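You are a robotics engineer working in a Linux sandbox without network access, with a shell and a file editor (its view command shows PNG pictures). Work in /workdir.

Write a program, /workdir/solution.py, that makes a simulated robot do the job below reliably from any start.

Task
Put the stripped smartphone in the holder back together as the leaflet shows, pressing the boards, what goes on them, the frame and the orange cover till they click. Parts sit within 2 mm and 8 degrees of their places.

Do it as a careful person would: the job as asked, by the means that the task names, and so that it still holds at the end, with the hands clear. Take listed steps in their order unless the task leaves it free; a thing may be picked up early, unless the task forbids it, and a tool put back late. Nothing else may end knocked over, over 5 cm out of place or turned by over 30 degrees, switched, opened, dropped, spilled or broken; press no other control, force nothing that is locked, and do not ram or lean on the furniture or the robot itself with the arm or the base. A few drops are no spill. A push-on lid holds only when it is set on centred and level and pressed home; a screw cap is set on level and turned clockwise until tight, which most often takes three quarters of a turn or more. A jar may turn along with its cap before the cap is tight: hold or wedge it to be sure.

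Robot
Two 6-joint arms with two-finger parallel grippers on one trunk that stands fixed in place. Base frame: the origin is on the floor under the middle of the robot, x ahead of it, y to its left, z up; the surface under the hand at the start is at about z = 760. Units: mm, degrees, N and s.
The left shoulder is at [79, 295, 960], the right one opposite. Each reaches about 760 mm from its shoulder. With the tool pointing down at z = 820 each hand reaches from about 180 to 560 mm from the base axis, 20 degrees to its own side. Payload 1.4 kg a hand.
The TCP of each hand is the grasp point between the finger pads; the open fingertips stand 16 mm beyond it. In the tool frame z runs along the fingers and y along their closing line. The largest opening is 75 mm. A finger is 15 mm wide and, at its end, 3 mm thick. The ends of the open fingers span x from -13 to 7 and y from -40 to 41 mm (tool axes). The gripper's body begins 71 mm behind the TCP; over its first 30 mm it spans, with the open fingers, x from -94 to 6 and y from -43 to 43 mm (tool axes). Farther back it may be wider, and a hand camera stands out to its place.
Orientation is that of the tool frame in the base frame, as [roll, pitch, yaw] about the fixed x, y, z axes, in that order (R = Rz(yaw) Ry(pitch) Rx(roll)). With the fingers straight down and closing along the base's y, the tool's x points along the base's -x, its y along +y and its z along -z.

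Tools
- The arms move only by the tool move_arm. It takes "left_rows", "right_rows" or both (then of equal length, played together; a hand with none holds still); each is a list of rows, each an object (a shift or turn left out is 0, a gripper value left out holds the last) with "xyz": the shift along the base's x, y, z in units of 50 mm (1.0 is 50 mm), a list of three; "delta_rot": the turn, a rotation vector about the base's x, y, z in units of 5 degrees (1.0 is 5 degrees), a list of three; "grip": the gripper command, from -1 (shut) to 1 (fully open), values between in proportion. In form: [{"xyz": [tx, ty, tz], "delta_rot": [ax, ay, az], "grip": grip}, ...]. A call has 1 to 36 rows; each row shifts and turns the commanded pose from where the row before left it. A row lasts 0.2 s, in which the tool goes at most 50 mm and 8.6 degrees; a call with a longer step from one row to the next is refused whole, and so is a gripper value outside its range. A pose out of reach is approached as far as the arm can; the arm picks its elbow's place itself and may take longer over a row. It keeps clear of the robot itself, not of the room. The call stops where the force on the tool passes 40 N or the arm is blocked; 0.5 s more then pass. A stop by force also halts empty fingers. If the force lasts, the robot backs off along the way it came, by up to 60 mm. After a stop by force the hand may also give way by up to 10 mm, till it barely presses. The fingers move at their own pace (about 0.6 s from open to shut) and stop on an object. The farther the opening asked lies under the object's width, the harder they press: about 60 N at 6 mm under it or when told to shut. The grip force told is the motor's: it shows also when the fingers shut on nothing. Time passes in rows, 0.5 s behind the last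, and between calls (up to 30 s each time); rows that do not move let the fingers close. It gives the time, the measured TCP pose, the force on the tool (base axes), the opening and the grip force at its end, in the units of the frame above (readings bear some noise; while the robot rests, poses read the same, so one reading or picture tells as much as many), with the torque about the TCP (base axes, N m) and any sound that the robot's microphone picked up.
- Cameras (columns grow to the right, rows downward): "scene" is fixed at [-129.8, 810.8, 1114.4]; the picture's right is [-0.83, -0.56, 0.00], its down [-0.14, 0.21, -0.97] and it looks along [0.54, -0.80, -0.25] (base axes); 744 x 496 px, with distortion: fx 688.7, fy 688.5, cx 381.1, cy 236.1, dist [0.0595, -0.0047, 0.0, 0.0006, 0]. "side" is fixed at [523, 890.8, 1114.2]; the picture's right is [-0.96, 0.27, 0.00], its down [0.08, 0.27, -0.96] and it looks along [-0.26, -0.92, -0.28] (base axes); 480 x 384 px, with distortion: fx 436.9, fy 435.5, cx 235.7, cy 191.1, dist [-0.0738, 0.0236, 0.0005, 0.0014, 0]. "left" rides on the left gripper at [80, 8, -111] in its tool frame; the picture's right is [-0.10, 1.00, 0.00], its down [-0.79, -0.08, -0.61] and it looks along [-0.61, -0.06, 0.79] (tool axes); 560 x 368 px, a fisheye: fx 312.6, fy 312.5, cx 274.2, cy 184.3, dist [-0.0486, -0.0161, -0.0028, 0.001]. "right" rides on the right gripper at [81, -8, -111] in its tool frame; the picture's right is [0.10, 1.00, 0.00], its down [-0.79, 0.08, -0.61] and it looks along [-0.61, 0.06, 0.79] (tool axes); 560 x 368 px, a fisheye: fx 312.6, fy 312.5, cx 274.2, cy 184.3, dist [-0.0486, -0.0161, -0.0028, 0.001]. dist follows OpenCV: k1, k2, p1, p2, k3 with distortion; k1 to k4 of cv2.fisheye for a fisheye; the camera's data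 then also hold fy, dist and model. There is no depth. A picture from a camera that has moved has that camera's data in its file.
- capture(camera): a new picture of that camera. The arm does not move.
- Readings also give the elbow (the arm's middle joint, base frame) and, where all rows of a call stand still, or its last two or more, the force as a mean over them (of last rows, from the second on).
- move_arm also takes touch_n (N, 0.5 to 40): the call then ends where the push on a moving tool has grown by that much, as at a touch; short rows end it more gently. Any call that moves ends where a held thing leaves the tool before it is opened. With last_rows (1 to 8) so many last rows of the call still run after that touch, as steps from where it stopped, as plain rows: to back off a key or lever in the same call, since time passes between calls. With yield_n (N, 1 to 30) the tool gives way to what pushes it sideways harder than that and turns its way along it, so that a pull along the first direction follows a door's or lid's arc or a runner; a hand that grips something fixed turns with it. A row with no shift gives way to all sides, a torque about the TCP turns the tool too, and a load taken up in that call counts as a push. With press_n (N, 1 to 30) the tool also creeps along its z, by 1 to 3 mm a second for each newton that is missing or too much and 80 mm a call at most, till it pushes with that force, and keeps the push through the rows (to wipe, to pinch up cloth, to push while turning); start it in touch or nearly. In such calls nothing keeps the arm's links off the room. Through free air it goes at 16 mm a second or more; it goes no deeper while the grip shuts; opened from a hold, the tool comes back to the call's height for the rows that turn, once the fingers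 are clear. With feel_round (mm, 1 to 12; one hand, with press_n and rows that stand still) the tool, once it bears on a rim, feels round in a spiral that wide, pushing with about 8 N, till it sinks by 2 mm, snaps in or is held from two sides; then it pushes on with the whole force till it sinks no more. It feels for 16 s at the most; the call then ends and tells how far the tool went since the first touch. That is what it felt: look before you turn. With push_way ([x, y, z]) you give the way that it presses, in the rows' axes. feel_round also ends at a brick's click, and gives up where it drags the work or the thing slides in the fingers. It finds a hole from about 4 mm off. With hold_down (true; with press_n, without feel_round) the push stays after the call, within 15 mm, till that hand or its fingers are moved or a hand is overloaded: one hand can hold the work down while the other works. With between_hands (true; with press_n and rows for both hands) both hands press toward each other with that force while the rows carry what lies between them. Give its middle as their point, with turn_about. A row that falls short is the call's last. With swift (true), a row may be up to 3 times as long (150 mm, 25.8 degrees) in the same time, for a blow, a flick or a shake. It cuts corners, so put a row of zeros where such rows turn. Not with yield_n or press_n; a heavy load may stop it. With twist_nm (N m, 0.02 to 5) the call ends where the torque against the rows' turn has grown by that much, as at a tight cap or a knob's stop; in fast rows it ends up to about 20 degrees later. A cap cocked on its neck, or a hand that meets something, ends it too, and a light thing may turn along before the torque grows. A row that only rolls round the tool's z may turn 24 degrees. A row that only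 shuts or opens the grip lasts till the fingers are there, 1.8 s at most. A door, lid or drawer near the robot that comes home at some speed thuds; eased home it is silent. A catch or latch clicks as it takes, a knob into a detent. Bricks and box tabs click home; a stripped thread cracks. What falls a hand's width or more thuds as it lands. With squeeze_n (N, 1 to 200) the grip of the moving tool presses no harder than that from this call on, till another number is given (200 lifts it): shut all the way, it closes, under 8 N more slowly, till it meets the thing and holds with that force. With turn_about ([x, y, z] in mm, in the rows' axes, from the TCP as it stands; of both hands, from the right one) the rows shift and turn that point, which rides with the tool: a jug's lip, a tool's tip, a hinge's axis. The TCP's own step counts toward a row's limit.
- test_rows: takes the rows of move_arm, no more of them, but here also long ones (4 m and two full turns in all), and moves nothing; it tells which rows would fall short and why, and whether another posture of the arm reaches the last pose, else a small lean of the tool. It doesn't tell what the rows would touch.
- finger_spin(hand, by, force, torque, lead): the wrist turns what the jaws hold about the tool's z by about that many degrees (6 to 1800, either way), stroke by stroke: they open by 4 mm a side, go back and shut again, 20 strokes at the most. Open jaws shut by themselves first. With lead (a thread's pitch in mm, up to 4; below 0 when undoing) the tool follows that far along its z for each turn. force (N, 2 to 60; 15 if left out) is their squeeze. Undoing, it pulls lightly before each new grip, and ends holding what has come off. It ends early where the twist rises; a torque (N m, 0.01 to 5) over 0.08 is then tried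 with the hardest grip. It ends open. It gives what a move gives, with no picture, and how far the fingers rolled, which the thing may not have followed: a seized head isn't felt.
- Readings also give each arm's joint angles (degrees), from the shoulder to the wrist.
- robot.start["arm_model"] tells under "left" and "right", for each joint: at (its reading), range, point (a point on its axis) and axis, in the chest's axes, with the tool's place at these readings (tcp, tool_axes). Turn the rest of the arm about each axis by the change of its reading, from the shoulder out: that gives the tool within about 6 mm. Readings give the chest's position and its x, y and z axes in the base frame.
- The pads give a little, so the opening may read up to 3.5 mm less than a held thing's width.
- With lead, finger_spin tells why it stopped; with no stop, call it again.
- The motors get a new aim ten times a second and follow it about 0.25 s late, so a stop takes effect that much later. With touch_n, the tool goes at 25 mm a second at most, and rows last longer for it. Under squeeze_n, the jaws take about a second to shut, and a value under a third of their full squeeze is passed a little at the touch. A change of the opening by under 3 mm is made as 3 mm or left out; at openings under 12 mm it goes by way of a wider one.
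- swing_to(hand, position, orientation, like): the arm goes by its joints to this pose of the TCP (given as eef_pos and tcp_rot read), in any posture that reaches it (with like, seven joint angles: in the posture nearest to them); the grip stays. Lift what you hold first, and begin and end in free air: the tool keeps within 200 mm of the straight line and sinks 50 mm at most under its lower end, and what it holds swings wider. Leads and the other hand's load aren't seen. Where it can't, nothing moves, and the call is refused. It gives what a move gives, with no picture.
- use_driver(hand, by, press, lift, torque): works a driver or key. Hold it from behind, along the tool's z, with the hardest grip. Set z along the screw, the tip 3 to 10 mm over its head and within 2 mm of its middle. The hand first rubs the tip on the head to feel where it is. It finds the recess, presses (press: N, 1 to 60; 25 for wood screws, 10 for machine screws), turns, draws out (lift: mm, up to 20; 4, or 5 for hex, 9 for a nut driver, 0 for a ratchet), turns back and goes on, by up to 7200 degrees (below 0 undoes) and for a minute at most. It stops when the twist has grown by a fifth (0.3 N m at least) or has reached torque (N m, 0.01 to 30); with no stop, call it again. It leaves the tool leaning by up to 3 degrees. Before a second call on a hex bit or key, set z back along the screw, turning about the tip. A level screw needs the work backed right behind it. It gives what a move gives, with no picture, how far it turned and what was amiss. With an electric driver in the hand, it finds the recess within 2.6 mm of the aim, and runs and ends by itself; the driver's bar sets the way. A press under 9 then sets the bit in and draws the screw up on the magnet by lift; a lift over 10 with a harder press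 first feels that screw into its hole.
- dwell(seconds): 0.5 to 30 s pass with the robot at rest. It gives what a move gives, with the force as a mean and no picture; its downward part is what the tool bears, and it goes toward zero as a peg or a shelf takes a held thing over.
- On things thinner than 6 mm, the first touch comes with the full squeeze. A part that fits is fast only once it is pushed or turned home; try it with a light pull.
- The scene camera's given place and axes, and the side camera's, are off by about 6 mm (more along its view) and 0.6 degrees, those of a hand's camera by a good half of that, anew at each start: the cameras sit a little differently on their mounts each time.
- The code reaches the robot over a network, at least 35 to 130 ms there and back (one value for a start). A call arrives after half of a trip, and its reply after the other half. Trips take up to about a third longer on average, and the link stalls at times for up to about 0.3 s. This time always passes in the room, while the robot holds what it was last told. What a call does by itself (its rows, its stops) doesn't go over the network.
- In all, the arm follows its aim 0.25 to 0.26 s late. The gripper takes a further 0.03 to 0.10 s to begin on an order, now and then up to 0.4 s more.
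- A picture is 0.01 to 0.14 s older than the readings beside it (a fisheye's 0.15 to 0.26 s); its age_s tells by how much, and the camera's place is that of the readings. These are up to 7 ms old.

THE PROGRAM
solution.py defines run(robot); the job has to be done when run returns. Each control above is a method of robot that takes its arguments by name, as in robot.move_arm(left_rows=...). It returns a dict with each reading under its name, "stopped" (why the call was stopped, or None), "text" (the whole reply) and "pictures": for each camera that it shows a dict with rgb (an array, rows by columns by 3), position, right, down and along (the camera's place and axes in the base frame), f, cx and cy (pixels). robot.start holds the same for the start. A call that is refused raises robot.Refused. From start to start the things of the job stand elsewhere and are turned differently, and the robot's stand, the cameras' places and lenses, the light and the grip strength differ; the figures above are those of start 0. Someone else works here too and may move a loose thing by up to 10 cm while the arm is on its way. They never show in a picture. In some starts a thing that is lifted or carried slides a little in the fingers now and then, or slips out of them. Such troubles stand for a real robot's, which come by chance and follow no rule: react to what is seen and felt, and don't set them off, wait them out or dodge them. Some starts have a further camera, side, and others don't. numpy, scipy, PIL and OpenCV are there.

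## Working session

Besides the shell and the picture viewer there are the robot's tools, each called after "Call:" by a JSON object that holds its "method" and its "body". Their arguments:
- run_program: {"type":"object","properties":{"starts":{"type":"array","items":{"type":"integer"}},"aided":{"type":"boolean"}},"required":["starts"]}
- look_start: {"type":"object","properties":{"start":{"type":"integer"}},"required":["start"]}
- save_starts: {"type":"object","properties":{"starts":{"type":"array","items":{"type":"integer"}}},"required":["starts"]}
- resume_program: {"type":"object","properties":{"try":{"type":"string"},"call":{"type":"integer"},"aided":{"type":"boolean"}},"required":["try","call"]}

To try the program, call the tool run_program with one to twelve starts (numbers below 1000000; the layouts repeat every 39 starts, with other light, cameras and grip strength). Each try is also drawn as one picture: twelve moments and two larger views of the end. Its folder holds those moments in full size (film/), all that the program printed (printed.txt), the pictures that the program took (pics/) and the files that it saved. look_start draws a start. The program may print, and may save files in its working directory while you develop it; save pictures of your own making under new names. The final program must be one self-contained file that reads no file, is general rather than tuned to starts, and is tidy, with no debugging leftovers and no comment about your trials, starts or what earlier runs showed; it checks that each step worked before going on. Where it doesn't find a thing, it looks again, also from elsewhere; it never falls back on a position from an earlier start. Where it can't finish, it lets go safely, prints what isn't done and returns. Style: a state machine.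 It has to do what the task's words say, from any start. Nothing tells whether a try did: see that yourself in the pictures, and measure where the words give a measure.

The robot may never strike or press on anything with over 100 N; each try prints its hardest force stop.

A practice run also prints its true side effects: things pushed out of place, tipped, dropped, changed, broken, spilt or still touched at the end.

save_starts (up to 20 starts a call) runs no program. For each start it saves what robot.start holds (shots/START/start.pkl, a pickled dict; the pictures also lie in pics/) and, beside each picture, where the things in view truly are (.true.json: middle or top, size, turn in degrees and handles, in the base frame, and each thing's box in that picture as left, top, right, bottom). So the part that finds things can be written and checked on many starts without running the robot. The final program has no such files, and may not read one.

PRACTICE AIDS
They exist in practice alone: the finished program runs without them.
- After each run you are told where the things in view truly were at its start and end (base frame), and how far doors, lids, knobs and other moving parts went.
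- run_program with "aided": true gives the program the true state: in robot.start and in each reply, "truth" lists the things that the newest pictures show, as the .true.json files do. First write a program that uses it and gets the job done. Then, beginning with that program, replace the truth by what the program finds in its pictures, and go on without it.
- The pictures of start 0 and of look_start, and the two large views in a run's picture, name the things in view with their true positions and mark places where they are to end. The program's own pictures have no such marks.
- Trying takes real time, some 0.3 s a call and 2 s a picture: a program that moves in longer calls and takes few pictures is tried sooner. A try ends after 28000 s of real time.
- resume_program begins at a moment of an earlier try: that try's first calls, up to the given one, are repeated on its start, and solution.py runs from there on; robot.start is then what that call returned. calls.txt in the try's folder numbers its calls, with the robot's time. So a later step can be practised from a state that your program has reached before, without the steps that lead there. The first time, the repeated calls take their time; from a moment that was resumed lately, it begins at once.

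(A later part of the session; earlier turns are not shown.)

```bash
cd /workdir/dev; wc -l src/*; cat src/10_geometry.py src/20_shapes.py src/25_parts.py
```

```text
   105 src/10_geometry.py
   109 src/20_shapes.py
   224 src/25_parts.py
   284 src/30_view.py
   297 src/35_find.py
   423 src/40_arm.py
   107 src/50_grasp.py
   259 src/60_plan.py
   577 src/70_job.py
  2385 total
import contextlib
import copy
import enum
import functools
import itertools
import math
from collections import Counter
from dataclasses import dataclass, replace

import cv2
import numpy as np
from scipy.spatial.transform import Rotation

cv2.setNumThreads(1)
DEG = math.pi / 180


# ---------------------------------------------------------------- geometry

def pose(rotation=None, place=(0, 0, 0)):
    m = np.eye(4)
    if rotation is not None:
        m[:3, :3] = rotation
    m[:3, 3] = place
    return m


def shift(x=0.0, y=0.0, z=0.0):
    return pose(None, (x, y, z))


def inverse(m):
    return pose(m[:3, :3].T, -m[:3, :3].T @ m[:3, 3])


def apply(m, points):
    return np.asarray(points, float) @ m[:3, :3].T + m[:3, 3]


def spin(axis, angle):
    """Rotation matrix about a unit axis (radians)."""
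    x, y, z = axis
    c, s = math.cos(angle), math.sin(angle)
    t = 1 - c
    return np.array([[t * x * x + c, t * x * y - s * z, t * x * z + s * y],
                     [t * x * y + s * z, t * y * y + c, t * y * z - s * x],
                     [t * x * z - s * y, t * y * z + s * x, t * z * z + c]])


def turn(axis, degrees):
    """Pose that turns about the x, y or z axis."""
    return pose(spin(np.eye(3)["xyz".index(axis)], degrees * DEG))


def from_vector(vector):
    angle = math.sqrt(vector @ vector)
    return spin(vector / angle, angle) if angle > 1e-12 else np.eye(3)


def to_vector(rotation):
    return cv2.Rodrigues(np.ascontiguousarray(rotation))[0].ravel() if np.trace(rotation) < 2.99 else \
        0.5 * np.array([rotation[2, 1] - rotation[1, 2], rotation[0, 2] - rotation[2, 0],
                        rotation[1, 0] - rotation[0, 1]]) * (1 + (3 - np.trace(rotation)) / 6)


def from_twist(twist):
    return pose(from_vector(twist[3:]), twist[:3])


def to_twist(m):
    return np.concatenate([m[:3, 3], to_vector(m[:3, :3])])


def miss_between(a, b):
    """The shift and turn that lead from one pose to another, in the outer frame's axes."""
    return np.concatenate([b[:3, 3] - a[:3, 3], to_vector(b[:3, :3] @ a[:3, :3].T)])


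def apart(a, b):
    """Distance (mm) and angle (degrees) between two poses."""
    twist = to_twist(inverse(a) @ b)
    return np.linalg.norm(twist[:3]), np.linalg.norm(twist[3:]) / DEG


def heading(m):
    return math.atan2(m[1, 0], m[0, 0]) / DEG


def unit(vector):
    vector = np.asarray(vector, float)
    return vector / (np.linalg.norm(vector, axis=-1, keepdims=True) + 1e-12)


def certainty(mm, degrees):
    """Information matrix of a pose that is known to within these spreads."""
    spread = np.concatenate([np.broadcast_to(mm, 3), np.broadcast_to(degrees, 3) * DEG])
    return np.diag(spread ** -2.0)


FINGERS_DOWN = pose(np.diag([-1.0, 1.0, -1.0]))


def hand_pose(place, bearing=0.0, lean=0.0):
    """The hand with its fingers closing level, leaning its tips out towards a bearing."""
    return shift(*place) @ turn("z", bearing) @ turn("y", -lean) @ FINGERS_DOWN


# ---------------------------------------------------------------- edge models
# An edge model has a row for each sample point: place, direction, the way into the face that it
# bounds, the colour step expected on entering that face (zero: any), and the normals of the two
# faces that meet there.

UP = np.array([0.0, 0.0, 1.0])
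ANY = (0, 0, 0)
BLUE, YELLOW, DARK, WOOD = np.array([[45, 130, 160], [200, 160, 40], [65, 65, 68], [150, 115, 50.0]])


def edge(a, b, inward, step=ANY, faces=(UP, UP), gap=2.0, trim=1.0):
    a, b = np.array(a, float), np.array(b, float)
    length = np.linalg.norm(b - a)
    trim = min(trim, length / 3)
    along = np.linspace(trim, length - trim, max(2, round((length - 2 * trim) / gap) + 1))
    rest = np.concatenate([unit(b - a), inward, unit(step), *faces])
    return np.hstack([a + along[:, None] * unit(b - a), np.tile(rest, (len(along), 1))])


def outline(x0, x1, y0, y1, z, step=ANY, gap=2.0, trim=1.0):
    """The four edges of a level rectangle."""
    more = dict(step=step, gap=gap, trim=trim)
    return np.vstack([edge((x0, y0, z), (x0, y1, z), (1, 0, 0), **more),
                      edge((x1, y0, z), (x1, y1, z), (-1, 0, 0), **more),
                      edge((x0, y0, z), (x1, y0, z), (0, 1, 0), **more),
                      edge((x0, y1, z), (x1, y1, z), (0, -1, 0), **more)])


def moved(edges, m):
    vectors = edges.reshape(-1, 6, 3).copy()
    vectors[:, [0, 1, 2, 4, 5]] = vectors[:, [0, 1, 2, 4, 5]] @ m[:3, :3].T
    vectors[:, 0] += m[:3, 3]
    return vectors.reshape(-1, 18)


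# ---------------------------------------------------------------- the bench
# The mat frame has its origin on the mat under the holder's middle, x away from the robot,
# y along the phone towards its camera end and z up.

TABLE_Z, TABLE_EDGE, STAND_Z = -6.0, -220.0, 6.8
MAT = (-190.2, 79.9, -330.8, 330.8)
JAWS = [(30.9, 35.95, -21.25, 21.25), (-35.95, -30.9, -21.25, 21.25),
        (-16.3, 16.3, 71.5, 76.53), (-16.3, 16.3, -76.53, -71.5)]
JAW_Z = 19.3
HOLDER = (39.92, 88.0, 15.58)
FLOOR_Z = 19.5
TRAVEL_Z = 68.0
MAT_HEIGHT = 760 - TABLE_Z       # over the floor, roughly
STAND_FRONT, STAND_TOP, PILLAR = 167.0, 855.0, 85.0     # the robot's stand and the radius of a shoulder on it
LEAFLET_FOOT, LEAFLET_NORMAL, LEAFLET_SPAN = np.array([83.0, 0, -3]), np.array([-0.866, 0, 0.5]), (-170, 260)
HOLDER_CORNERS = np.array([[x * sx, y * sy, z] for sx, sy in itertools.product((-1, 1), (-1, -0.3, 0.3, 1))
                           for x, y, z in ((41, 89, 0), (41, 89, 16), (36, 77, 22))])
KNOB_CORNERS = np.array(list(itertools.product((-10, 10), (-112, -88), (0, 19))), float)
BENCH_AREA, WOOD_AREA = ((shift(z=TABLE_Z), (x, 200, -450, 450)) for x in (TABLE_EDGE, -30))
MAT_AREA = np.eye(4), MAT
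LEAFLET_AREAS = [(shift(LEAFLET_FOOT[0]) @ turn("y", -tilt), (-2, 400, LEAFLET_SPAN[0] - 4, LEAFLET_SPAN[1] + 4)) for tilt in (0, 60)]


def bench_edges():
    x, y, z = HOLDER
    x0, x1, y0, y1 = MAT
    rows = [outline(*jaw, JAW_Z, YELLOW - DARK, gap=1.5) for jaw in JAWS]
    for inward, a, b in (((-1, 0, 0), (x, -y, z), (x, y, z)), ((0, 1, 0), (-x, -y, z), (x, -y, z)),
                         ((0, -1, 0), (-x, y, z), (x, y, z))):
        rows.append(edge(a, b, inward, DARK - BLUE, (np.array(inward),) * 2, gap=3.0, trim=3.0))
    for inward, a, b, beyond in (((-1, 0, 0), (x1, y0, 0), (x1, y1, 0), WOOD),
                                 ((1, 0, 0), (x0, y0, 0), (x0, y1, 0), DARK),
                                 ((0, 1, 0), (x0, y0, 0), (x1, y0, 0), DARK),
                                 ((0, -1, 0), (x0, y1, 0), (x1, y1, 0), DARK)):
        rows.append(edge(a, b, inward, BLUE - beyond, gap=7.0, trim=15.0))
    return np.vstack(rows)


BENCH_EDGES = bench_edges()

# ---------------------------------------------------------------- the hand
# In the tool frame the straight side of the fingers faces the camera (+x), and they flare out
# on the other side.

TIP_Z, TIP_HALF, TIP_THICK = 15.9, 6.0, 2.7
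TIP = np.array([0, 0, TIP_Z])
FULL_OPENING = 75.0
WRIST, WRIST_LINK = np.array([-44, 0, -166.3]), 74.0      # where the last two axes meet, and how far behind the one before lies
HAND_HULL = np.array([[x, y, z] for x, z, half in ((6, -58, 55), (-94, -60, 55), (-98, -130, 45), (-90, -200, 50),
                                                   (0, -200, 50), (102, -110, 24), (82, -92, 24))
                      for y in (-half, half)])
FINGER_SECTIONS = [(TIP_Z, -TIP_HALF, TIP_THICK), (1, -18, 5.2), (-12.3, -30, 7.5), (-28, -48, 14), (-45, -70, 21),
                   (-60, -90, 23)]      # z, the flared side's x, thickness


def finger_corners(opening, side):
    return np.array([[x, side * (opening / 2 + y), z] for z, back, thick in FINGER_SECTIONS
                     for x in (TIP_HALF, back) for y in (0, thick)])


def finger_edges(opening):
    rows = []
    for side in (-1, 1):
        inner_tip, outer_tip, knee, root, back_tip, flare = (np.array([
            [5.7, 0, 14.75], [6.06, 2.69, 15.44], [6.18, 7.51, -12.28], [6.26, 21.08, -45], [-6.18, -0.1, 13.95],
            [-30.9, 0.78, -14]]) + [0, opening / 2, 0]) * [1, side, 1]
        front, inner = np.eye(3)[0], np.array([0, -side, 0])
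        for a, b, inward, face in ((outer_tip, knee, inner, front), (knee, root, inner, front),
                                   (inner_tip, outer_tip, -UP, front), (inner_tip, back_tip, -UP, inner),
                                   (back_tip, flare, front, inner)):
            rows.append(edge(a, b, inward, (-0.4, -1, -1), (face, face), gap=1.6, trim=1.5))
    return np.vstack(rows)


# ---------------------------------------------------------------- the parts
# A part's frame has its origin under its middle and, once it is seated, the mat frame's axes.

class Paint(enum.Enum):
    """Red, green and blue in the light from above, with the mat as the standard; then how much it shines."""
    RED = (1.17, 0.5, 0.45, 0)
    AMBER = (1.3, 0.85, 0.5, 0.3)
    ORANGE = (1.43, 0.72, 0.38, 0)
    YELLOW = (1.33, 1.13, 0.53, 0)
    GREEN = (0.53, 0.77, 0.57, 0.9)
    BLUE = (0.55, 0.68, 1.0, 0.3)
    NAVY = (0.6, 0.66, 0.76, 0.9)
    BLACK = (0.39, 0.39, 0.42, 0.4)
    GLASS = (0.47, 0.45, 0.44, 1)
    GREY = (0.62, 0.64, 0.67, 0)
    MESH = (0.77, 0.74, 0.68, 0.25)
    WHITE = (1.52, 1.5, 1.42, 0)
    STEEL = (1.02, 1.0, 0.95, 0.5)
    SILVER = (1.55, 1.52, 1.45, 0.9)
    GOLD = (1.4, 1.17, 0.6, 1)

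    @property
    def rgb(self):
        return np.array(self.value[:3])


@dataclass
class Shape:
    """A block, a disc or a flat patch on a part; one without paint is a hole."""
    size: tuple
    z: tuple
    paint: Paint
    at: tuple = (0.0, 0.0)
    corner: float = 0.0
    solid: bool = True

    def covers(self, points, margin=0.0):
        beyond = np.abs(points[:, :2] - self.at) - np.array(self.size) / 2 + self.corner
        return np.linalg.norm(np.maximum(beyond, 0), axis=1) + np.minimum(beyond.max(1), 0) < self.corner + margin

    def rim(self, gap):
        """Points round its outline, and their outward normals."""
        flat, points, normals = np.array(self.size) / 2 - self.corner, [], []
        trim = 0 if self.corner else 0.9
        for normal in np.array([[1, 0], [0, 1], [-1, 0], [0, -1]]):
            across = normal[::-1] * [-1, 1]
            out, half = abs(flat @ normal), abs(flat @ across)
            if half > trim:
                for along in np.linspace(trim - half, half - trim, max(2, int(2 * half / gap))):
                    points.append((out + self.corner) * normal + along * across)
                    normals.append(normal)
            count = math.ceil(self.corner * math.pi / 2 / gap)
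            for angle in (np.arange(count) + 0.5) * math.pi / 2 / max(count, 1):
                normals.append(normal * math.cos(angle) + across * math.sin(angle))
                points.append(out * normal + half * across + self.corner * normals[-1])
        return np.array(points) + self.at, np.column_stack([normals, np.zeros(len(normals))])

    def faces(self):
        """Its faces' outlines and normals, the top last."""
        corners = np.array([(1, 1), (-1, 1), (-1, -1), (1, -1), (1, 1)]) * (np.array(self.size) / 2 - self.corner) + self.at
        ring = []
        for quarter, (a, b) in enumerate(zip(corners, corners[1:])):
            angles = (quarter + np.linspace(0, 1, 4 if self.corner else 1)[::-1]) * math.pi / 2
            arc = (a + self.corner * np.column_stack([np.cos(angles), np.sin(angles)]))[::-1]
            count = math.ceil(np.linalg.norm(b - a) / 20)
            ring += [*arc[:-1], *(arc[-1] + (b - a) * i / count for i in range(count))]
        low, high = (np.column_stack([ring, np.full(len(ring), z)]) for z in self.z)
        for i in range(len(ring)) if self.solid else ():
            yield np.array([low[i - 1], low[i], high[i], high[i - 1]]), unit(np.cross(low[i] - low[i - 1], UP))
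        if self.solid:
            yield low, -UP
        yield high, UP


def patch(size, z, paint, at=(0.0, 0.0), corner=0.0):
    return Shape(size, (z, z), paint, at, corner, False)


def spot(width, z, paint, at=(0.0, 0.0)):
    return patch((width, width), z, paint, at, width / 2)


def socket(size, at, board):
    """The low wall round a seat on a board."""
    return [Shape((size[0] + 2.5, size[1] + 2.5), (2, 3.1), Paint.STEEL, at), patch(size, 2.85, board, at)]


@dataclass
class Grip:
    """Two opposite faces: their normal's axis, their middle, how far apart and how long and high they are."""
    axis: int
    middle: tuple
    width: float
    length: float
    z: tuple
    floor: float        # the fingers stay this far over the part's underside at its seat
    cost: float = 0.0


class Guide(enum.Enum):
    """What leads a part into its seat; the value is the way to draw its low corner, outwards or inwards."""
    POCKET = 1
    NOTHING = 0
    LID = -1


class Part:
    """A part with its seat (on the phone or on a board), the height of the rim round that, and where to press it."""

    def __init__(self, name, shapes, seat, symmetry, rim, grips=None, floor=0.0, on=None, guide=Guide.POCKET,
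                 clicks=True, press=(0, 0, 0), on_stand=False, thin=False, slack=2.6):
        self.name, self.shapes, self.symmetry, self.on, self.clicks = name, shapes, symmetry, on, clicks
        self.seat, self.rim, self.guide, self.on_stand = shift(*seat), rim, guide, on_stand
        self.press_at, self.press_opening = np.array(press[:2], float), press[2]
        solids = [shape for shape in shapes if shape.solid]
        self.half = np.max([np.abs(s.at) + np.array(s.size) / 2 for s in solids], axis=0)
        self.height = max(s.z[1] for s in solids)
        self.radius = np.linalg.norm(self.half)
        self.small, self.shell = self.radius < 12, self.radius > 60
        self.shortfall = guide.value * np.minimum(slack, 0.52 * self.half)      # of its low corner, as it is set down
        self.thin = thin        # it doesn't stand out of the fingers far enough to be pressed home in them
        self.middle = np.array([0, 0, self.height / 2])
        self.corners = np.array(list(itertools.product(*zip(-self.half, self.half), (0, self.height))))
        self.skirt = np.array([[*point, min(self.height, 3)] for point in Shape(2 * self.half, (0, 0), None).rim(1.5)[0]])
        self.stand = np.array([[*-np.maximum(self.half - 2.5, 3), -STAND_Z], [*np.maximum(self.half - 2.5, 3), -0.5]])
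        self.stand_corners = np.array(list(itertools.product(*self.stand.T)))
        self.blocks = np.array([[[*(s.at + k * np.array(s.size) / 2), z] for k, z in zip((-1, 1), s.z)] for s in solids])
        self.grips = grips or [Grip(axis, (0, 0), 2 * self.half[axis], 2 * self.half[1 - axis], (0, self.height), floor)
                               for axis in (0, 1) if 2 * self.half[axis] < FULL_OPENING - 10]
        self.edges = np.vstack([rows for shape in shapes for rows in self.edges_of(shape)])
        outlines, normals, self.paints = zip(*((*face, shape.paint) for shape in shapes for face in shape.faces()))
        self.points, self.normals = np.vstack(outlines), np.array(normals)
        self.starts = np.cumsum([0, *map(len, outlines)])       # where each face's outline begins among the points
        self.looks = np.array([paint.value if paint else (0, 0, 0, 0) for paint in self.paints])

    def edges_of(self, shape):
        points, outward = shape.rim(1.2 if self.radius < 20 else 2.0)
        below = [s.paint for s in self.shapes[:self.shapes.index(shape)] if s.covers(np.array([shape.at]))[0]]
        step = unit(shape.paint.rgb - below[-1].rgb) if below and shape.paint and below[-1] else ANY
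        each = np.ones((len(points), 1))
        along = np.cross(UP, outward)
        body, facing = shape.solid and shape.z[0] == 0, outward - 0.25 * UP
        yield np.hstack([points, each * shape.z[1], along, -outward, each * step, each * UP, facing if body else each * UP])
        if body:
            yield np.hstack([points, each * shape.z[0], along, each * UP, each * ANY, facing, facing])
            yield np.hstack([points, each * shape.z[0], along, -outward, each * ANY, each * -UP, each * -UP])

    def edges_from(self, eye):
        """The edges that the part itself doesn't hide from a place in its frame."""
        points = self.edges[:, None, :3]
        way = unit(eye - points) + 1e-9
        inset = np.array([0.5, 0.5, 0.3])
        a, b = (self.blocks[:, 0] + inset - points) / way, (self.blocks[:, 1] - inset - points) / way
        hidden = np.maximum(np.minimum(a, b).max(2), 0.6) < np.maximum(a, b).min(2)
        return self.edges[~hidden.any(1)]

    def turns(self):
        """The turns about its z that leave it as it is."""
        return [turn("z", 360 * i / self.symmetry) for i in range(self.symmetry)]

    def facings(self, odd):
        """The rotations that lay it upright each way round or, for a small part and if odd ones are wanted, on any face."""
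        if not self.small:
            return [turn("z", angle) for angle in range(0, 360 // self.symmetry, 90 if np.ptp(self.half) < 5 else 180)]
        return [np.eye(4)] + ([turn("x", 90), turn("x", 180)] + [turn("y", 90)] * (self.symmetry < 4)) * odd


def make_parts():
    """The parts in the leaflet's order."""
    p = Paint
    loose = dict(rim=2.1, floor=3.0, clicks=False)
    logic = Part("logic board", [
        Shape((50, 34.5), (0, 2), p.NAVY), *socket((13.1, 15.2), (13.15, -7.85), p.NAVY),
        *socket((15.2, 14.2), (-11.5, -6.7), p.NAVY), *socket((10.2, 10.2), (12.0, 10.7), p.NAVY),
        *socket((12.2, 12.2), (-12.5, 10.2), p.NAVY),
        *[Shape((3.5, 12.05), (2, 6.55), p.STEEL, (x, 0.1)) for x in (-23.27, 23.27)]],
        (0, 30.7, FLOOR_Z), 1, 2.1, on_stand=True,
        grips=[Grip(0, (0, 0.1), 50, 12, (2, 6.5), 3.0)] + [Grip(1, (x, 0.1), 12, 3.5, (2, 6.5), 3.4, 3) for x in (-23.3, 23.3)])
    charging = Part("charging board", [
        Shape((28.1, 21.3), (0, 2), p.GREEN), *socket((12.2, 18.3), (-7.02, -0.36), p.GREEN),
        Shape((7, 6.85), (2, 5.55), p.SILVER, (6.75, -7.9))],
        (-5.6, -53.5, FLOOR_Z), 1, 2.1, on_stand=True, press=(-1, 2, 0),
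        grips=[Grip(axis, (6.75, -7.9), 7, 7, (2, 5.5), floor) for axis, floor in ((0, 3.3), (1, 2.7))])
    return [
        Part("headphone module", [Shape((7.9, 12.9), (0, 5.7), p.WHITE),
                                  *[patch((5.85, 1.55), 5.9, p.GOLD, (0, y)) for y in (-3.63, 0, 3.63)]],
             (17, 57.8, FLOOR_Z), 2, **loose),
        Part("selfie camera", [Shape((9.1, 9.1), (0, 5.0), p.AMBER), spot(5.85, 5.25, p.GLASS)],
             (-17, 59.5, FLOOR_Z), 4, **loose),
        Part("earpiece", [Shape((13.95, 6.95), (0, 4.95), p.BLACK), patch((11.4, 4.9), 5.15, p.RED)],
             (0, 61, FLOOR_Z), 2, **loose),
        Part("vibration motor", [Shape((9.85, 9.85), (0, 5.1), p.SILVER, corner=4.925), spot(6.6, 5.25, p.BLUE)],
             (17.5, -55.5, FLOOR_Z), 12, **loose),
        charging, logic,
        Part("sim reader", [Shape((13.1, 15.1), (0, 3.7), p.WHITE), patch((7.9, 8.9), 3.9, p.RED),
                            patch((4.7, 5.3), 3.95, p.GOLD)],
             (13.15, -7.85, 2), 2, 1.6, floor=2.1, on=logic, on_stand=True, thin=True),
        Part("shield can", [Shape((15.0, 14.05), (0, 3.7), p.GOLD)],
             (-11.6, -8.2, 2), 2, 1.6, floor=2.1, on=logic, on_stand=True, thin=True),
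        Part("wide camera", [Shape((10, 10), (0, 5.85), p.BLACK), spot(5.8, 6.5, p.BLUE), spot(2.8, 6.5, p.GLASS)],
             (12.0, 10.7, 2), 4, 1.6, floor=2.8, on=logic),
        Part("main camera", [Shape((11.9, 11.9), (0, 6.75), p.SILVER), spot(9.65, 7.15, p.GLASS)],
             (-12.5, 10.2, 2), 4, 1.6, floor=3.4, on=logic),
        Part("loudspeaker", [Shape((11.9, 18), (0, 5.2), p.GREY), patch((8.5, 13.3), 5.6, p.MESH)],
             (-6.7, -0.6, 2), 2, 1.6, floor=2.8, on=charging),
        Part("battery", [Shape((48, 52), (0, 5.85), p.WHITE), patch((48, 4.4), 5.9, p.YELLOW, (0, 23.8))],
             (0, -15.1, FLOOR_Z), 1, **loose),
        Part("link strip", [Shape((7.2, 60.2), (4.3, 5.27), p.AMBER),
                            *[Shape((6.3, 5.1), (0, 5.55), p.SILVER, (0, y)) for y in (-33.33, 33.33)]],
             (1.4, -14.7, FLOOR_Z + 2), 2, 1.6, guide=Guide.NOTHING, press=(0, 0, 64),
             thin=True, grips=[Grip(0, (0, 0), 7, 30, (4.3, 5.3), 2.7)]),
        Part("connector clip", [Shape((18.6, 9.1), (1.4, 2.35), p.STEEL),
                                *[Shape((5.6, 8.9), (0, 3.6), p.STEEL, (x, 0)) for x in (-12.1, 12.1)],
                                *[spot(1.85, 3.7, p.BLACK, (x, 0)) for x in (-12.0, 12.0)]],
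             (1.4, -11.7, 5.7), 2, 0.8, floor=1.0, on=logic, guide=Guide.NOTHING, on_stand=True),
        Part("mid frame", [Shape((55.6, 137), (0, 10.5), p.GREY, corner=7.2), patch((53, 53.9), 10.5, None, (0, -14.95)),
                           patch((36.6, 13.4), 10.7, p.WHITE, (0, 23.66)), spot(10.7, 10.5, None, (-12.5, 40.75)),
                           spot(8.7, 10.5, None, (12.1, 41.25))],
             (0, 0, FLOOR_Z), 1, 4.0, floor=4.0, press=(0, -13, 66), slack=1.5),
        Part("rear cover", [Shape((59.05, 140), (0, 10.3), p.ORANGE, corner=9.3),
                            patch((41.9, 17.9), 10.7, p.BLACK, (0, 40.73), 5.2)],
             (0, 0, FLOOR_Z + 1), 1, 7.0, floor=4.0, guide=Guide.LID, press=(0, 0, 40), slack=1.9)]
```

```bash
cd /workdir/dev; cat src/50_grasp.py src/60_plan.py
```

```text
# ---------------------------------------------------------------- grasps

def finger_points(opening):
    """Points over the lower ends of both fingers."""
    zs, backs, thicks = np.array(FINGER_SECTIONS)[::-1].T
    rows = []
    for z in TIP_Z - np.array([0, 1.5, 3, 5, 7.5, 10, 14, 18, 23, 29, 36]):
        back, thick = np.interp(z, zs, backs), np.interp(z, zs, thicks)
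        rows += itertools.product(np.linspace(back, TIP_HALF, 7), opening / 2 + np.linspace(0, thick, 3), [z])
    return np.vstack([rows, np.array(rows) * [1, -1, 1]])


def tip_corners(opening):
    return np.array(list(itertools.product((-TIP_HALF, TIP_HALF), np.outer((-1, 1), opening / 2 + np.array([0, TIP_THICK])).flat,
                                           [TIP_Z])))


def gap_to(points, obstacles):
    """The least distance of points from blocks, given as (pose, [low corners, high corners]) pairs."""
    gap = math.inf
    for placed, blocks in obstacles:
        local = apply(inverse(placed), points)[:, None]
        beyond = np.maximum(blocks[:, 0] - local, local - blocks[:, 1])
        gap = min(gap, (np.linalg.norm(np.maximum(beyond, 0), axis=2) + np.minimum(beyond.max(2), 0)).min())
    return gap


@dataclass
class Grasp:
    grip: Grip
    hand: np.ndarray        # in the part's frame
    cost: float
    bearing: float
    lean: float
    laying: tuple = None    # the hand's leans as it lets go of the part, and once the part has settled


def make_grasps(part, grip, bearing, lean, floors):
    """Ways to lay the pads on a grip's faces: the fullest one, and some to either side of it.

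    The floors are pairs of an upward direction in the part's frame and the height over the part's
    lowest point that the fingertips have to keep in it.
    """
    attitude, along = hand_pose((0, 0, 0), bearing, lean), np.eye(3)[1 - grip.axis]
    half = np.array([grip.length / 2, np.ptp(grip.z) / 2])
    middle = np.array([*grip.middle, np.mean(grip.z)])
    basis = np.array([along, UP])
    slides = np.unique(np.round(np.r_[np.arange(-9, 9.1, 1.0), np.linspace(-0.7, 0.7, 5) * half[0]]))
    places = np.array(list(itertools.product(slides, np.arange(-7.5, 7.6, 0.25))))
    origins = middle + places @ basis - TIP_Z * attitude[:3, 2]
    corners = apply(attitude, tip_corners(grip.width))
    kept = np.all([origins @ up + (corners @ up).min() >= (part.corners @ up).min() + height for up, height in floors], 0)
    origins, places = origins[kept], places[kept]
    counts = np.array([math.ceil(2 * half[0]), 7])
    face = (np.indices(counts).reshape(2, -1).T + 0.5) / counts * 2 * half - half
    x, _, z = np.moveaxis((middle + face @ basis - origins[:, None]) @ attitude[:3, :3], 2, 0)
    inside = np.clip(np.minimum.reduce([TIP_Z - z, TIP_HALF - x, 0.75 * (x + TIP_HALF) + 0.66 * (TIP_Z - z)]) / 0.8 + 0.5, 0, 1)
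    areas = inside.mean(1) * 4 * half.prod()
    off = np.abs(inside @ face[:, 0]) / (inside.sum(1) + 1e-6)
    merits = np.sqrt(np.minimum(areas, 45)) - 3 * off / max(half[0], 6) + 0.02 * origins[:, 2]
    merits[areas < 2.3] = -math.inf
    grasps = []
    while len(grasps) < 5 and np.isfinite(merits).any():
        best = merits.argmax()
        grasps.append(Grasp(grip, shift(*origins[best]) @ attitude, grip.cost - merits[best], bearing, lean))
        merits[np.abs(places[:, 0] - places[best, 0]) < max(1.9, 0.3 * half[0])] = -math.inf
    return [grasp for grasp in grasps if grasp.cost < grasps[0].cost + 2.5]


BEARINGS = ((90, -90), (0, 180))      # of a hand that closes along a part's x, or along its y
LEAN_LIMITS = (-33, 40)


@functools.cache
def upright_grasps(part):
    """The grasps with which a part can be set on its seat."""
    return [grasp for grip in part.grips for bearing in BEARINGS[grip.axis] for lean in (-30, -15, 0, 10, 20, 30, 38)
            for grasp in make_grasps(part, grip, bearing, lean, [(UP, grip.floor)])]


def quarter_turns(placed):
    """How many quarter turns a part is from upright."""
    return round(math.acos(np.clip(placed[2, 2], -1, 1)) / (90 * DEG))


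@functools.cache
def moving_grasps(part, up):
    """Grasps for laying a part down elsewhere, on the same face or a quarter turn nearer to upright."""
    grasps = []
    for grip in part.grips:
        floor = 1.0 if part.small else grip.floor
        for bearing in BEARINGS[grip.axis] if abs(up[grip.axis]) < 0.5 else ():
            x, _, z = apply(turn("z", -bearing), up)
            lies = math.atan2(-x, z) / DEG
            face = 90 * round(lies / 90)
            ends = {face, 0} if abs(face) < 180 else {face, face - 90, face + 90}
            for end, lean in itertools.product(ends, (LEAN_LIMITS[0], -15, 0, 15, 30, LEAN_LIMITS[1])):
                settled = lies + lean - end
                laid = float(np.clip(settled, *LEAN_LIMITS))
                if abs(settled - laid) < 22:
                    later_up = (turn("z", bearing) @ turn("y", laid - lies - lean))[:3, 2]
                    found = make_grasps(part, grip, bearing, lies + lean, [(np.array(up), floor), (later_up, floor)])
                    extra = abs(settled - laid) / 8 + (abs(lean) + abs(laid)) / 50
                    grasps += [replace(g, cost=g.cost + extra, laying=(laid, settled)) for g in found[:1 if part.small else 3]]
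    return sorted(grasps, key=lambda grasp: grasp.cost)


# ---------------------------------------------------------------- what lies where

def block(x0, x1, y0, y1, z0, z1):
    return np.array([[x0, y0, z0], [x1, y1, z1]], float)


GROUND = np.array([block(*MAT, -20, 0), block(TABLE_EDGE, 600, -900, 900, -40, TABLE_Z)])
HOLDER_BLOCKS = np.array([block(-HOLDER[0], HOLDER[0], -HOLDER[1], HOLDER[1], 0, HOLDER[2]), KNOB_CORNERS[[0, -1]],
                          block(-29.5, 29.5, -70, 70, 0, FLOOR_Z), *[block(*jaw, 0, JAW_Z) for jaw in JAWS]])


class Bench:
    """What is known of the parts' places."""

    def __init__(self):
        self.parts = make_parts()
        self.poses = {}
        self.stands = {}        # where parts were found on their stands
        self.headings = Counter()
        self.seated = []
        self.holder = np.eye(4)

    def seat(self, part):
        return (self.seat(part.on) if part.on else self.holder) @ part.seat

    def note(self, part, placed):
        if part.on_stand:       # it is laid out the way round in which it goes in, which may not show
            last = self.headings[part]
            placed = min((placed @ symmetry for symmetry in part.turns()), key=lambda p: abs(heading(turn("z", -last) @ p)))
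            self.headings[part] = heading(placed)
        if on_stand(part, placed):
            self.stands[part] = placed
        self.poses[part] = placed

    def obstacles(self, without, near):
        """The things about a place that the fingers may meet."""
        things = [(np.eye(4), GROUND), (self.holder, HOLDER_BLOCKS)]
        things += [(placed, part.stand[None]) for part, placed in self.stands.items()]
        things += [(placed, part.blocks) for part, placed in self.poses.items() if part is not without]
        reach = 75 + without.radius / 2
        return things[:2] + [(placed, blocks) for placed, blocks in things[2:]
                             if np.linalg.norm(placed[:2, 3] - near[:2]) < np.abs(blocks[..., :2]).max() + reach]


# ---------------------------------------------------------------- planning

CORNERS = np.array([(1, 1), (1, -1), (-1, 1), (-1, -1)], float)
HOVER = 22.0


def entry(part, way):
    """A part's pose over its seat, tipped so that one corner dips in a little way off its own corner of the seat."""
    if part.guide is Guide.POCKET:
        tilt = np.clip(1.1 / (2 * part.half - part.shortfall), np.minimum(2.6 * DEG, 1.6 / part.half), 8 * DEG)
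    else:
        tilt = np.array([4.0, 0.9]) * DEG * (part.guide is Guide.LID)
    corner = way * part.half
    tipped = pose(from_vector(np.array([-way[1] * tilt[1], way[0] * tilt[0], 0])))
    return shift(*(corner - way * part.shortfall)) @ tipped @ shift(*-corner)


def strain(q):
    """How badly a posture suits fine work."""
    if q is None or q[2] < 16 * DEG:
        return math.inf
    return (max(0, 60 - q[2] / DEG) / 16) ** 2 + (max(0, abs(q[4] / DEG - 90) - 60) / 8) ** 2


@dataclass
class Hold:
    """An arm's way to hold a part."""
    arm: Arm
    grasp: Grasp
    cost: float
    ways: list = None       # the corners by which it can then go into its seat, best first
    turned: np.ndarray = None       # the pose of the part as it is to be picked
    opening: float = 0.0
    laid: np.ndarray = None     # the part's pose where it is let go, if it is not to go to its seat
    settled: np.ndarray = None      # and after that

    @property
    def kind(self):
        return self.arm.name, self.grasp.grip.axis, self.grasp.bearing, round(self.grasp.lean / 10)


class Planner:
    """Chooses how to get one part to its seat, if need be by way of other places on the mat."""

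    def __init__(self, bench, arms, part):
        self.bench, self.arms, self.part = bench, arms, part
        self.failures = Counter()
        self.holds = self.seat_holds()

    def seat_holds(self):
        """The holds with which the part can be put into its seat, best first."""
        part, goal, holds = self.part, self.bench.seat(self.part), []
        things = [] if part.shell else self.bench.obstacles(part, goal[:3, 3])[2:]
        for grasp, arm in itertools.product(upright_grasps(part), self.arms):
            width = grasp.grip.width
            q = arm.reach(goal @ grasp.hand, width + 4)
            if strain(q) == math.inf or arm.reach(shift(z=part.rim + 10) @ goal @ grasp.hand, width + 4, q) is None:
                continue
            room = gap_to(apply(goal @ grasp.hand, finger_points(width + 3)), things)
            ways = []
            for way in CORNERS:
                tipped = shift(z=0.8) @ goal @ entry(part, way)
                cost = strain(arm.reach(shift(z=part.rim + 3) @ tipped @ grasp.hand, width, q))
                if cost < math.inf:
                    gap = min(gap_to(apply(tipped @ grasp.hand, finger_points(width)), things),
                              gap_to(apply(tipped, part.skirt), things) + 0.7)
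                    ways.append((cost + 2 * max(0, 1.5 - gap), len(ways), way))
            ways = sorted(ways)[:2] + [w for w in sorted(ways)[2:] if w[0] < min(ways)[0] + 2]
            if ways and room > -1:
                cost = grasp.cost + abs(grasp.lean) / 25 + strain(q) / 2 + np.mean([w[0] for w in ways[:2]])
                holds.append(Hold(arm, grasp, cost + 2 * max(0, 1 - room) + 2 * (len(ways) < 2), [w[2] for w in ways]))
        return sorted(holds, key=lambda hold: hold.cost)

    def blame(self, hold):
        """Makes a hold that has failed, and those like it, dearer."""
        self.failures[hold.kind] += 1
        self.holds = sorted((replace(h, cost=h.cost + 1.5 * (h.kind == hold.kind)) for h in self.holds), key=lambda h: h.cost)

    def pick_cost(self, hold, placed, things=None):
        """What it costs to take the part as it lies with a hold, and how wide to open for it."""
        hand, width = placed @ hold.grasp.hand, hold.grasp.grip.width
        q = hold.arm.reach(hand, width + 10)
        if strain(q) == math.inf or hold.arm.reach(shift(z=HOVER) @ hand, width + 10, q) is None:
            return math.inf, 0
        things, best = things or self.bench.obstacles(self.part, placed[:3, 3]), (math.inf, 0)
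        for spare in (10, 7, 4):
            opening = min(width + spare, FULL_OPENING)
            gap = gap_to(apply(hand, finger_points(opening)), things)
            best = min(best, (math.inf if gap < 0.2 else strain(q) + (10 - spare) / 4 + 1.5 * max(0, 1.4 - gap), opening))
            if gap > 1.4:
                break
        top = apply(placed, self.part.middle) + 2 * UP
        sight = top + np.outer(np.arange(4, 40, 4), unit(apply(hand, hold.arm.mount[:3, 3]) - top))
        hidden = self.part.small and best[0] < math.inf and gap_to(sight, things) < 1.5
        return best[0] + 3 * hidden, best[1]

    def picks(self, holds, placed, margin=0.0):
        """Those of these sorted holds that take the part as it lies, best first, down to a margin behind the best."""
        things, picks, least = self.bench.obstacles(self.part, placed[:3, 3]), [], math.inf
        for hold in holds:
            if hold.cost > least + margin:
                break
            for symmetry in [np.eye(4)] if self.part.on_stand or hold.grasp.laying else self.part.turns():
                cost, opening = self.pick_cost(hold, placed @ symmetry, things)
                if cost < math.inf:
                    picks.append(replace(hold, cost=hold.cost + cost, turned=placed @ symmetry, opening=opening))
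                    least = min(least, picks[-1].cost)
        return sorted(picks, key=lambda pick: pick.cost)

    def moves(self, placed):
        """Holds for laying the part down elsewhere, each with the quarter turns that it leaves to do."""
        moves = []
        for grasp, arm in itertools.product(moving_grasps(self.part, tuple(np.round(placed[2, :3], 2))), self.arms):
            hold = Hold(arm, grasp, grasp.cost)
            left = quarter_turns(hand_pose((0, 0, 0), 0, grasp.laying[1]) @ inverse(grasp.hand))
            moves.append((replace(hold, cost=hold.cost + 1.5 * self.failures[hold.kind]), left))
        return sorted(moves, key=lambda move: move[0].cost)

    def prospect(self, placed):
        """What it costs to go on from a pose."""
        turns = quarter_turns(placed)
        holds = [hold for hold, left in self.moves(placed) if left < turns] if turns else self.holds[:16]
        picks = self.picks(holds, placed)
        return 20 * turns + (picks[0].cost if picks else 16)

    def free_places(self):
        """Handy places on the mat with room for the part: for either arm, and for both."""
        part, places = self.part, []
        grid = np.array(list(itertools.product(range(-170, 60, 20), range(-300, 301, 20), [3])), float)
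        room = np.array([min(over_mat(at) + 6, gap_to(at[None], self.bench.obstacles(part, at)[1:])) for at in grid])
        cramped = np.where(room < min(part.half) + 12, math.inf, np.maximum(0, part.radius + 22 - room) * (4 if part.small else 2))
        spans = [np.abs(np.linalg.norm((grid - arm.shoulder)[:, :2], axis=1) - 380) for arm in self.arms]
        for costs in (np.max(spans, axis=0), *spans):
            costs = costs + cramped + 0.1 * np.abs(grid[:, 1])
            for _ in range(2):
                for place in places:
                    costs[np.linalg.norm(grid - place, axis=1) < 45] = math.inf
                if costs.min() < math.inf:
                    places.append(grid[costs.argmin()])
        return places

    def lay_down(self, picks):
        """The best of these holds and places for laying the part down, or None."""
        part, best, prospects = self.part, None, {}
        for index, place in enumerate(self.free_places()):
            things = self.bench.obstacles(part, place)
            for pick, bearing in itertools.product(picks, range(0, 360, 30)):
                laid, settled = (resting(part, hand_pose((0, 0, 0), bearing, lean) @ inverse(pick.grasp.hand), place, 0.0)
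                                 for lean in pick.grasp.laying or [pick.grasp.lean] * 2)
                key = index, tuple(np.round(settled[:3, :3], 1).flat)
                if best and pick.cost + prospects.get(key, -8) > best.cost:
                    continue
                outline = apply(settled, part.skirt[::3])
                if over_mat(outline).min() < 2 or gap_to(outline, things[1:]) < 5:
                    continue
                cost, opening = self.pick_cost(pick, laid, things)
                if cost < math.inf:
                    if key not in prospects:
                        prospects[key] = self.prospect(settled)
                    cost += pick.cost + prospects[key]
                    if not best or cost < best.cost:
                        best = replace(pick, cost=cost, laid=laid, settled=settled)
        return best

    def next_move(self, aside=False):
        """How to pick the part where it lies, and where to take it; None if there is no way."""
        placed = self.bench.poses[self.part]
        level = placed[2, 2] > math.cos((7 if self.part.small else 10) * DEG)
        direct = self.picks(self.holds, placed)[:1] if level and not aside else []
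        if direct and direct[0].cost < self.holds[0].cost + 3.5:
            return direct[0]
        moves, picks = self.moves(placed), []
        for turns in range(3):
            found = self.picks([hold for hold, left in moves if left == turns], placed, 4)
            picks += list({pick.kind: pick for pick in found[::-1]}.values())[::-1][:6]
        staged = self.lay_down(picks)
        if direct and (not staged or direct[0].cost < staged.cost + 7):
            return direct[0]
        return staged

    def press_pose(self, placed):
        """The arm, and the pose of its hand, for pressing the part with the fingertips."""
        part, options = self.part, []
        things = [] if part.shell else self.bench.obstacles(part, placed[:3, 3])[2:]
        top = max(s.z[1] for s in part.shapes if s.solid and s.covers(np.array([part.press_at + [0, part.press_opening / 2]]), 1)[0])
        for arm, bearing, lean in itertools.product(self.arms, (0, 180) if part.press_opening else range(0, 360, 30),
                                                    (-15, 0, 10, 20, 30, 38)):
            point = TIP + [np.sign(lean) * TIP_HALF, 0, 0]
            hand = placed @ hand_pose((*part.press_at, top), bearing, lean) @ shift(*-point)
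            q = arm.reach(shift(z=8) @ hand, part.press_opening)
            if strain(q) < math.inf:
                gap = gap_to(apply(hand, finger_points(part.press_opening)), things)
                cost = strain(q) + abs(lean) / 25 + 2 * max(0, 1.5 - gap) + np.ptp(q - arm.q) / 4
                options.append((cost, len(options), arm, hand, point))
        if not options:
            raise Trouble("no hand reaches the part to press it")
        return min(options)[2:]


def viewpoints(arms, point, height):
    """Postures from which a hand's camera sees a point well, each with its cost and the way to the camera."""
    found = []
    for arm, swing, lean in itertools.product(arms, (0, -35, 35, -70, 70, -100, 100), (-20, 0, 15, 30, 40)):
        out = point - arm.shoulder
        hand = hand_pose(point, math.atan2(out[1], out[0]) / DEG + swing, lean) @ shift(-10, 0, -48)
        hand = shift(z=max(0, height + 14 - apply(hand, tip_corners(FULL_OPENING))[:, 2].min())) @ hand
        q = arm.reach(hand)
        eye = apply(hand, arm.mount[:3, 3])
        if strain(q) < math.inf and arm.from_stand(np.linspace(point, eye, 12)) > 0:
            sight = unit(eye - point)
            over_edge = max(0, over_mat(point + sight) - over_mat(point)) * (over_mat(point) < 0)
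            found.append((strain(q) / 8 + np.abs(q - arm.q).max() / 2 + 4 * max(0, 0.7 - sight[2]) + 7 * over_edge, arm, q, sight))
    return found
```

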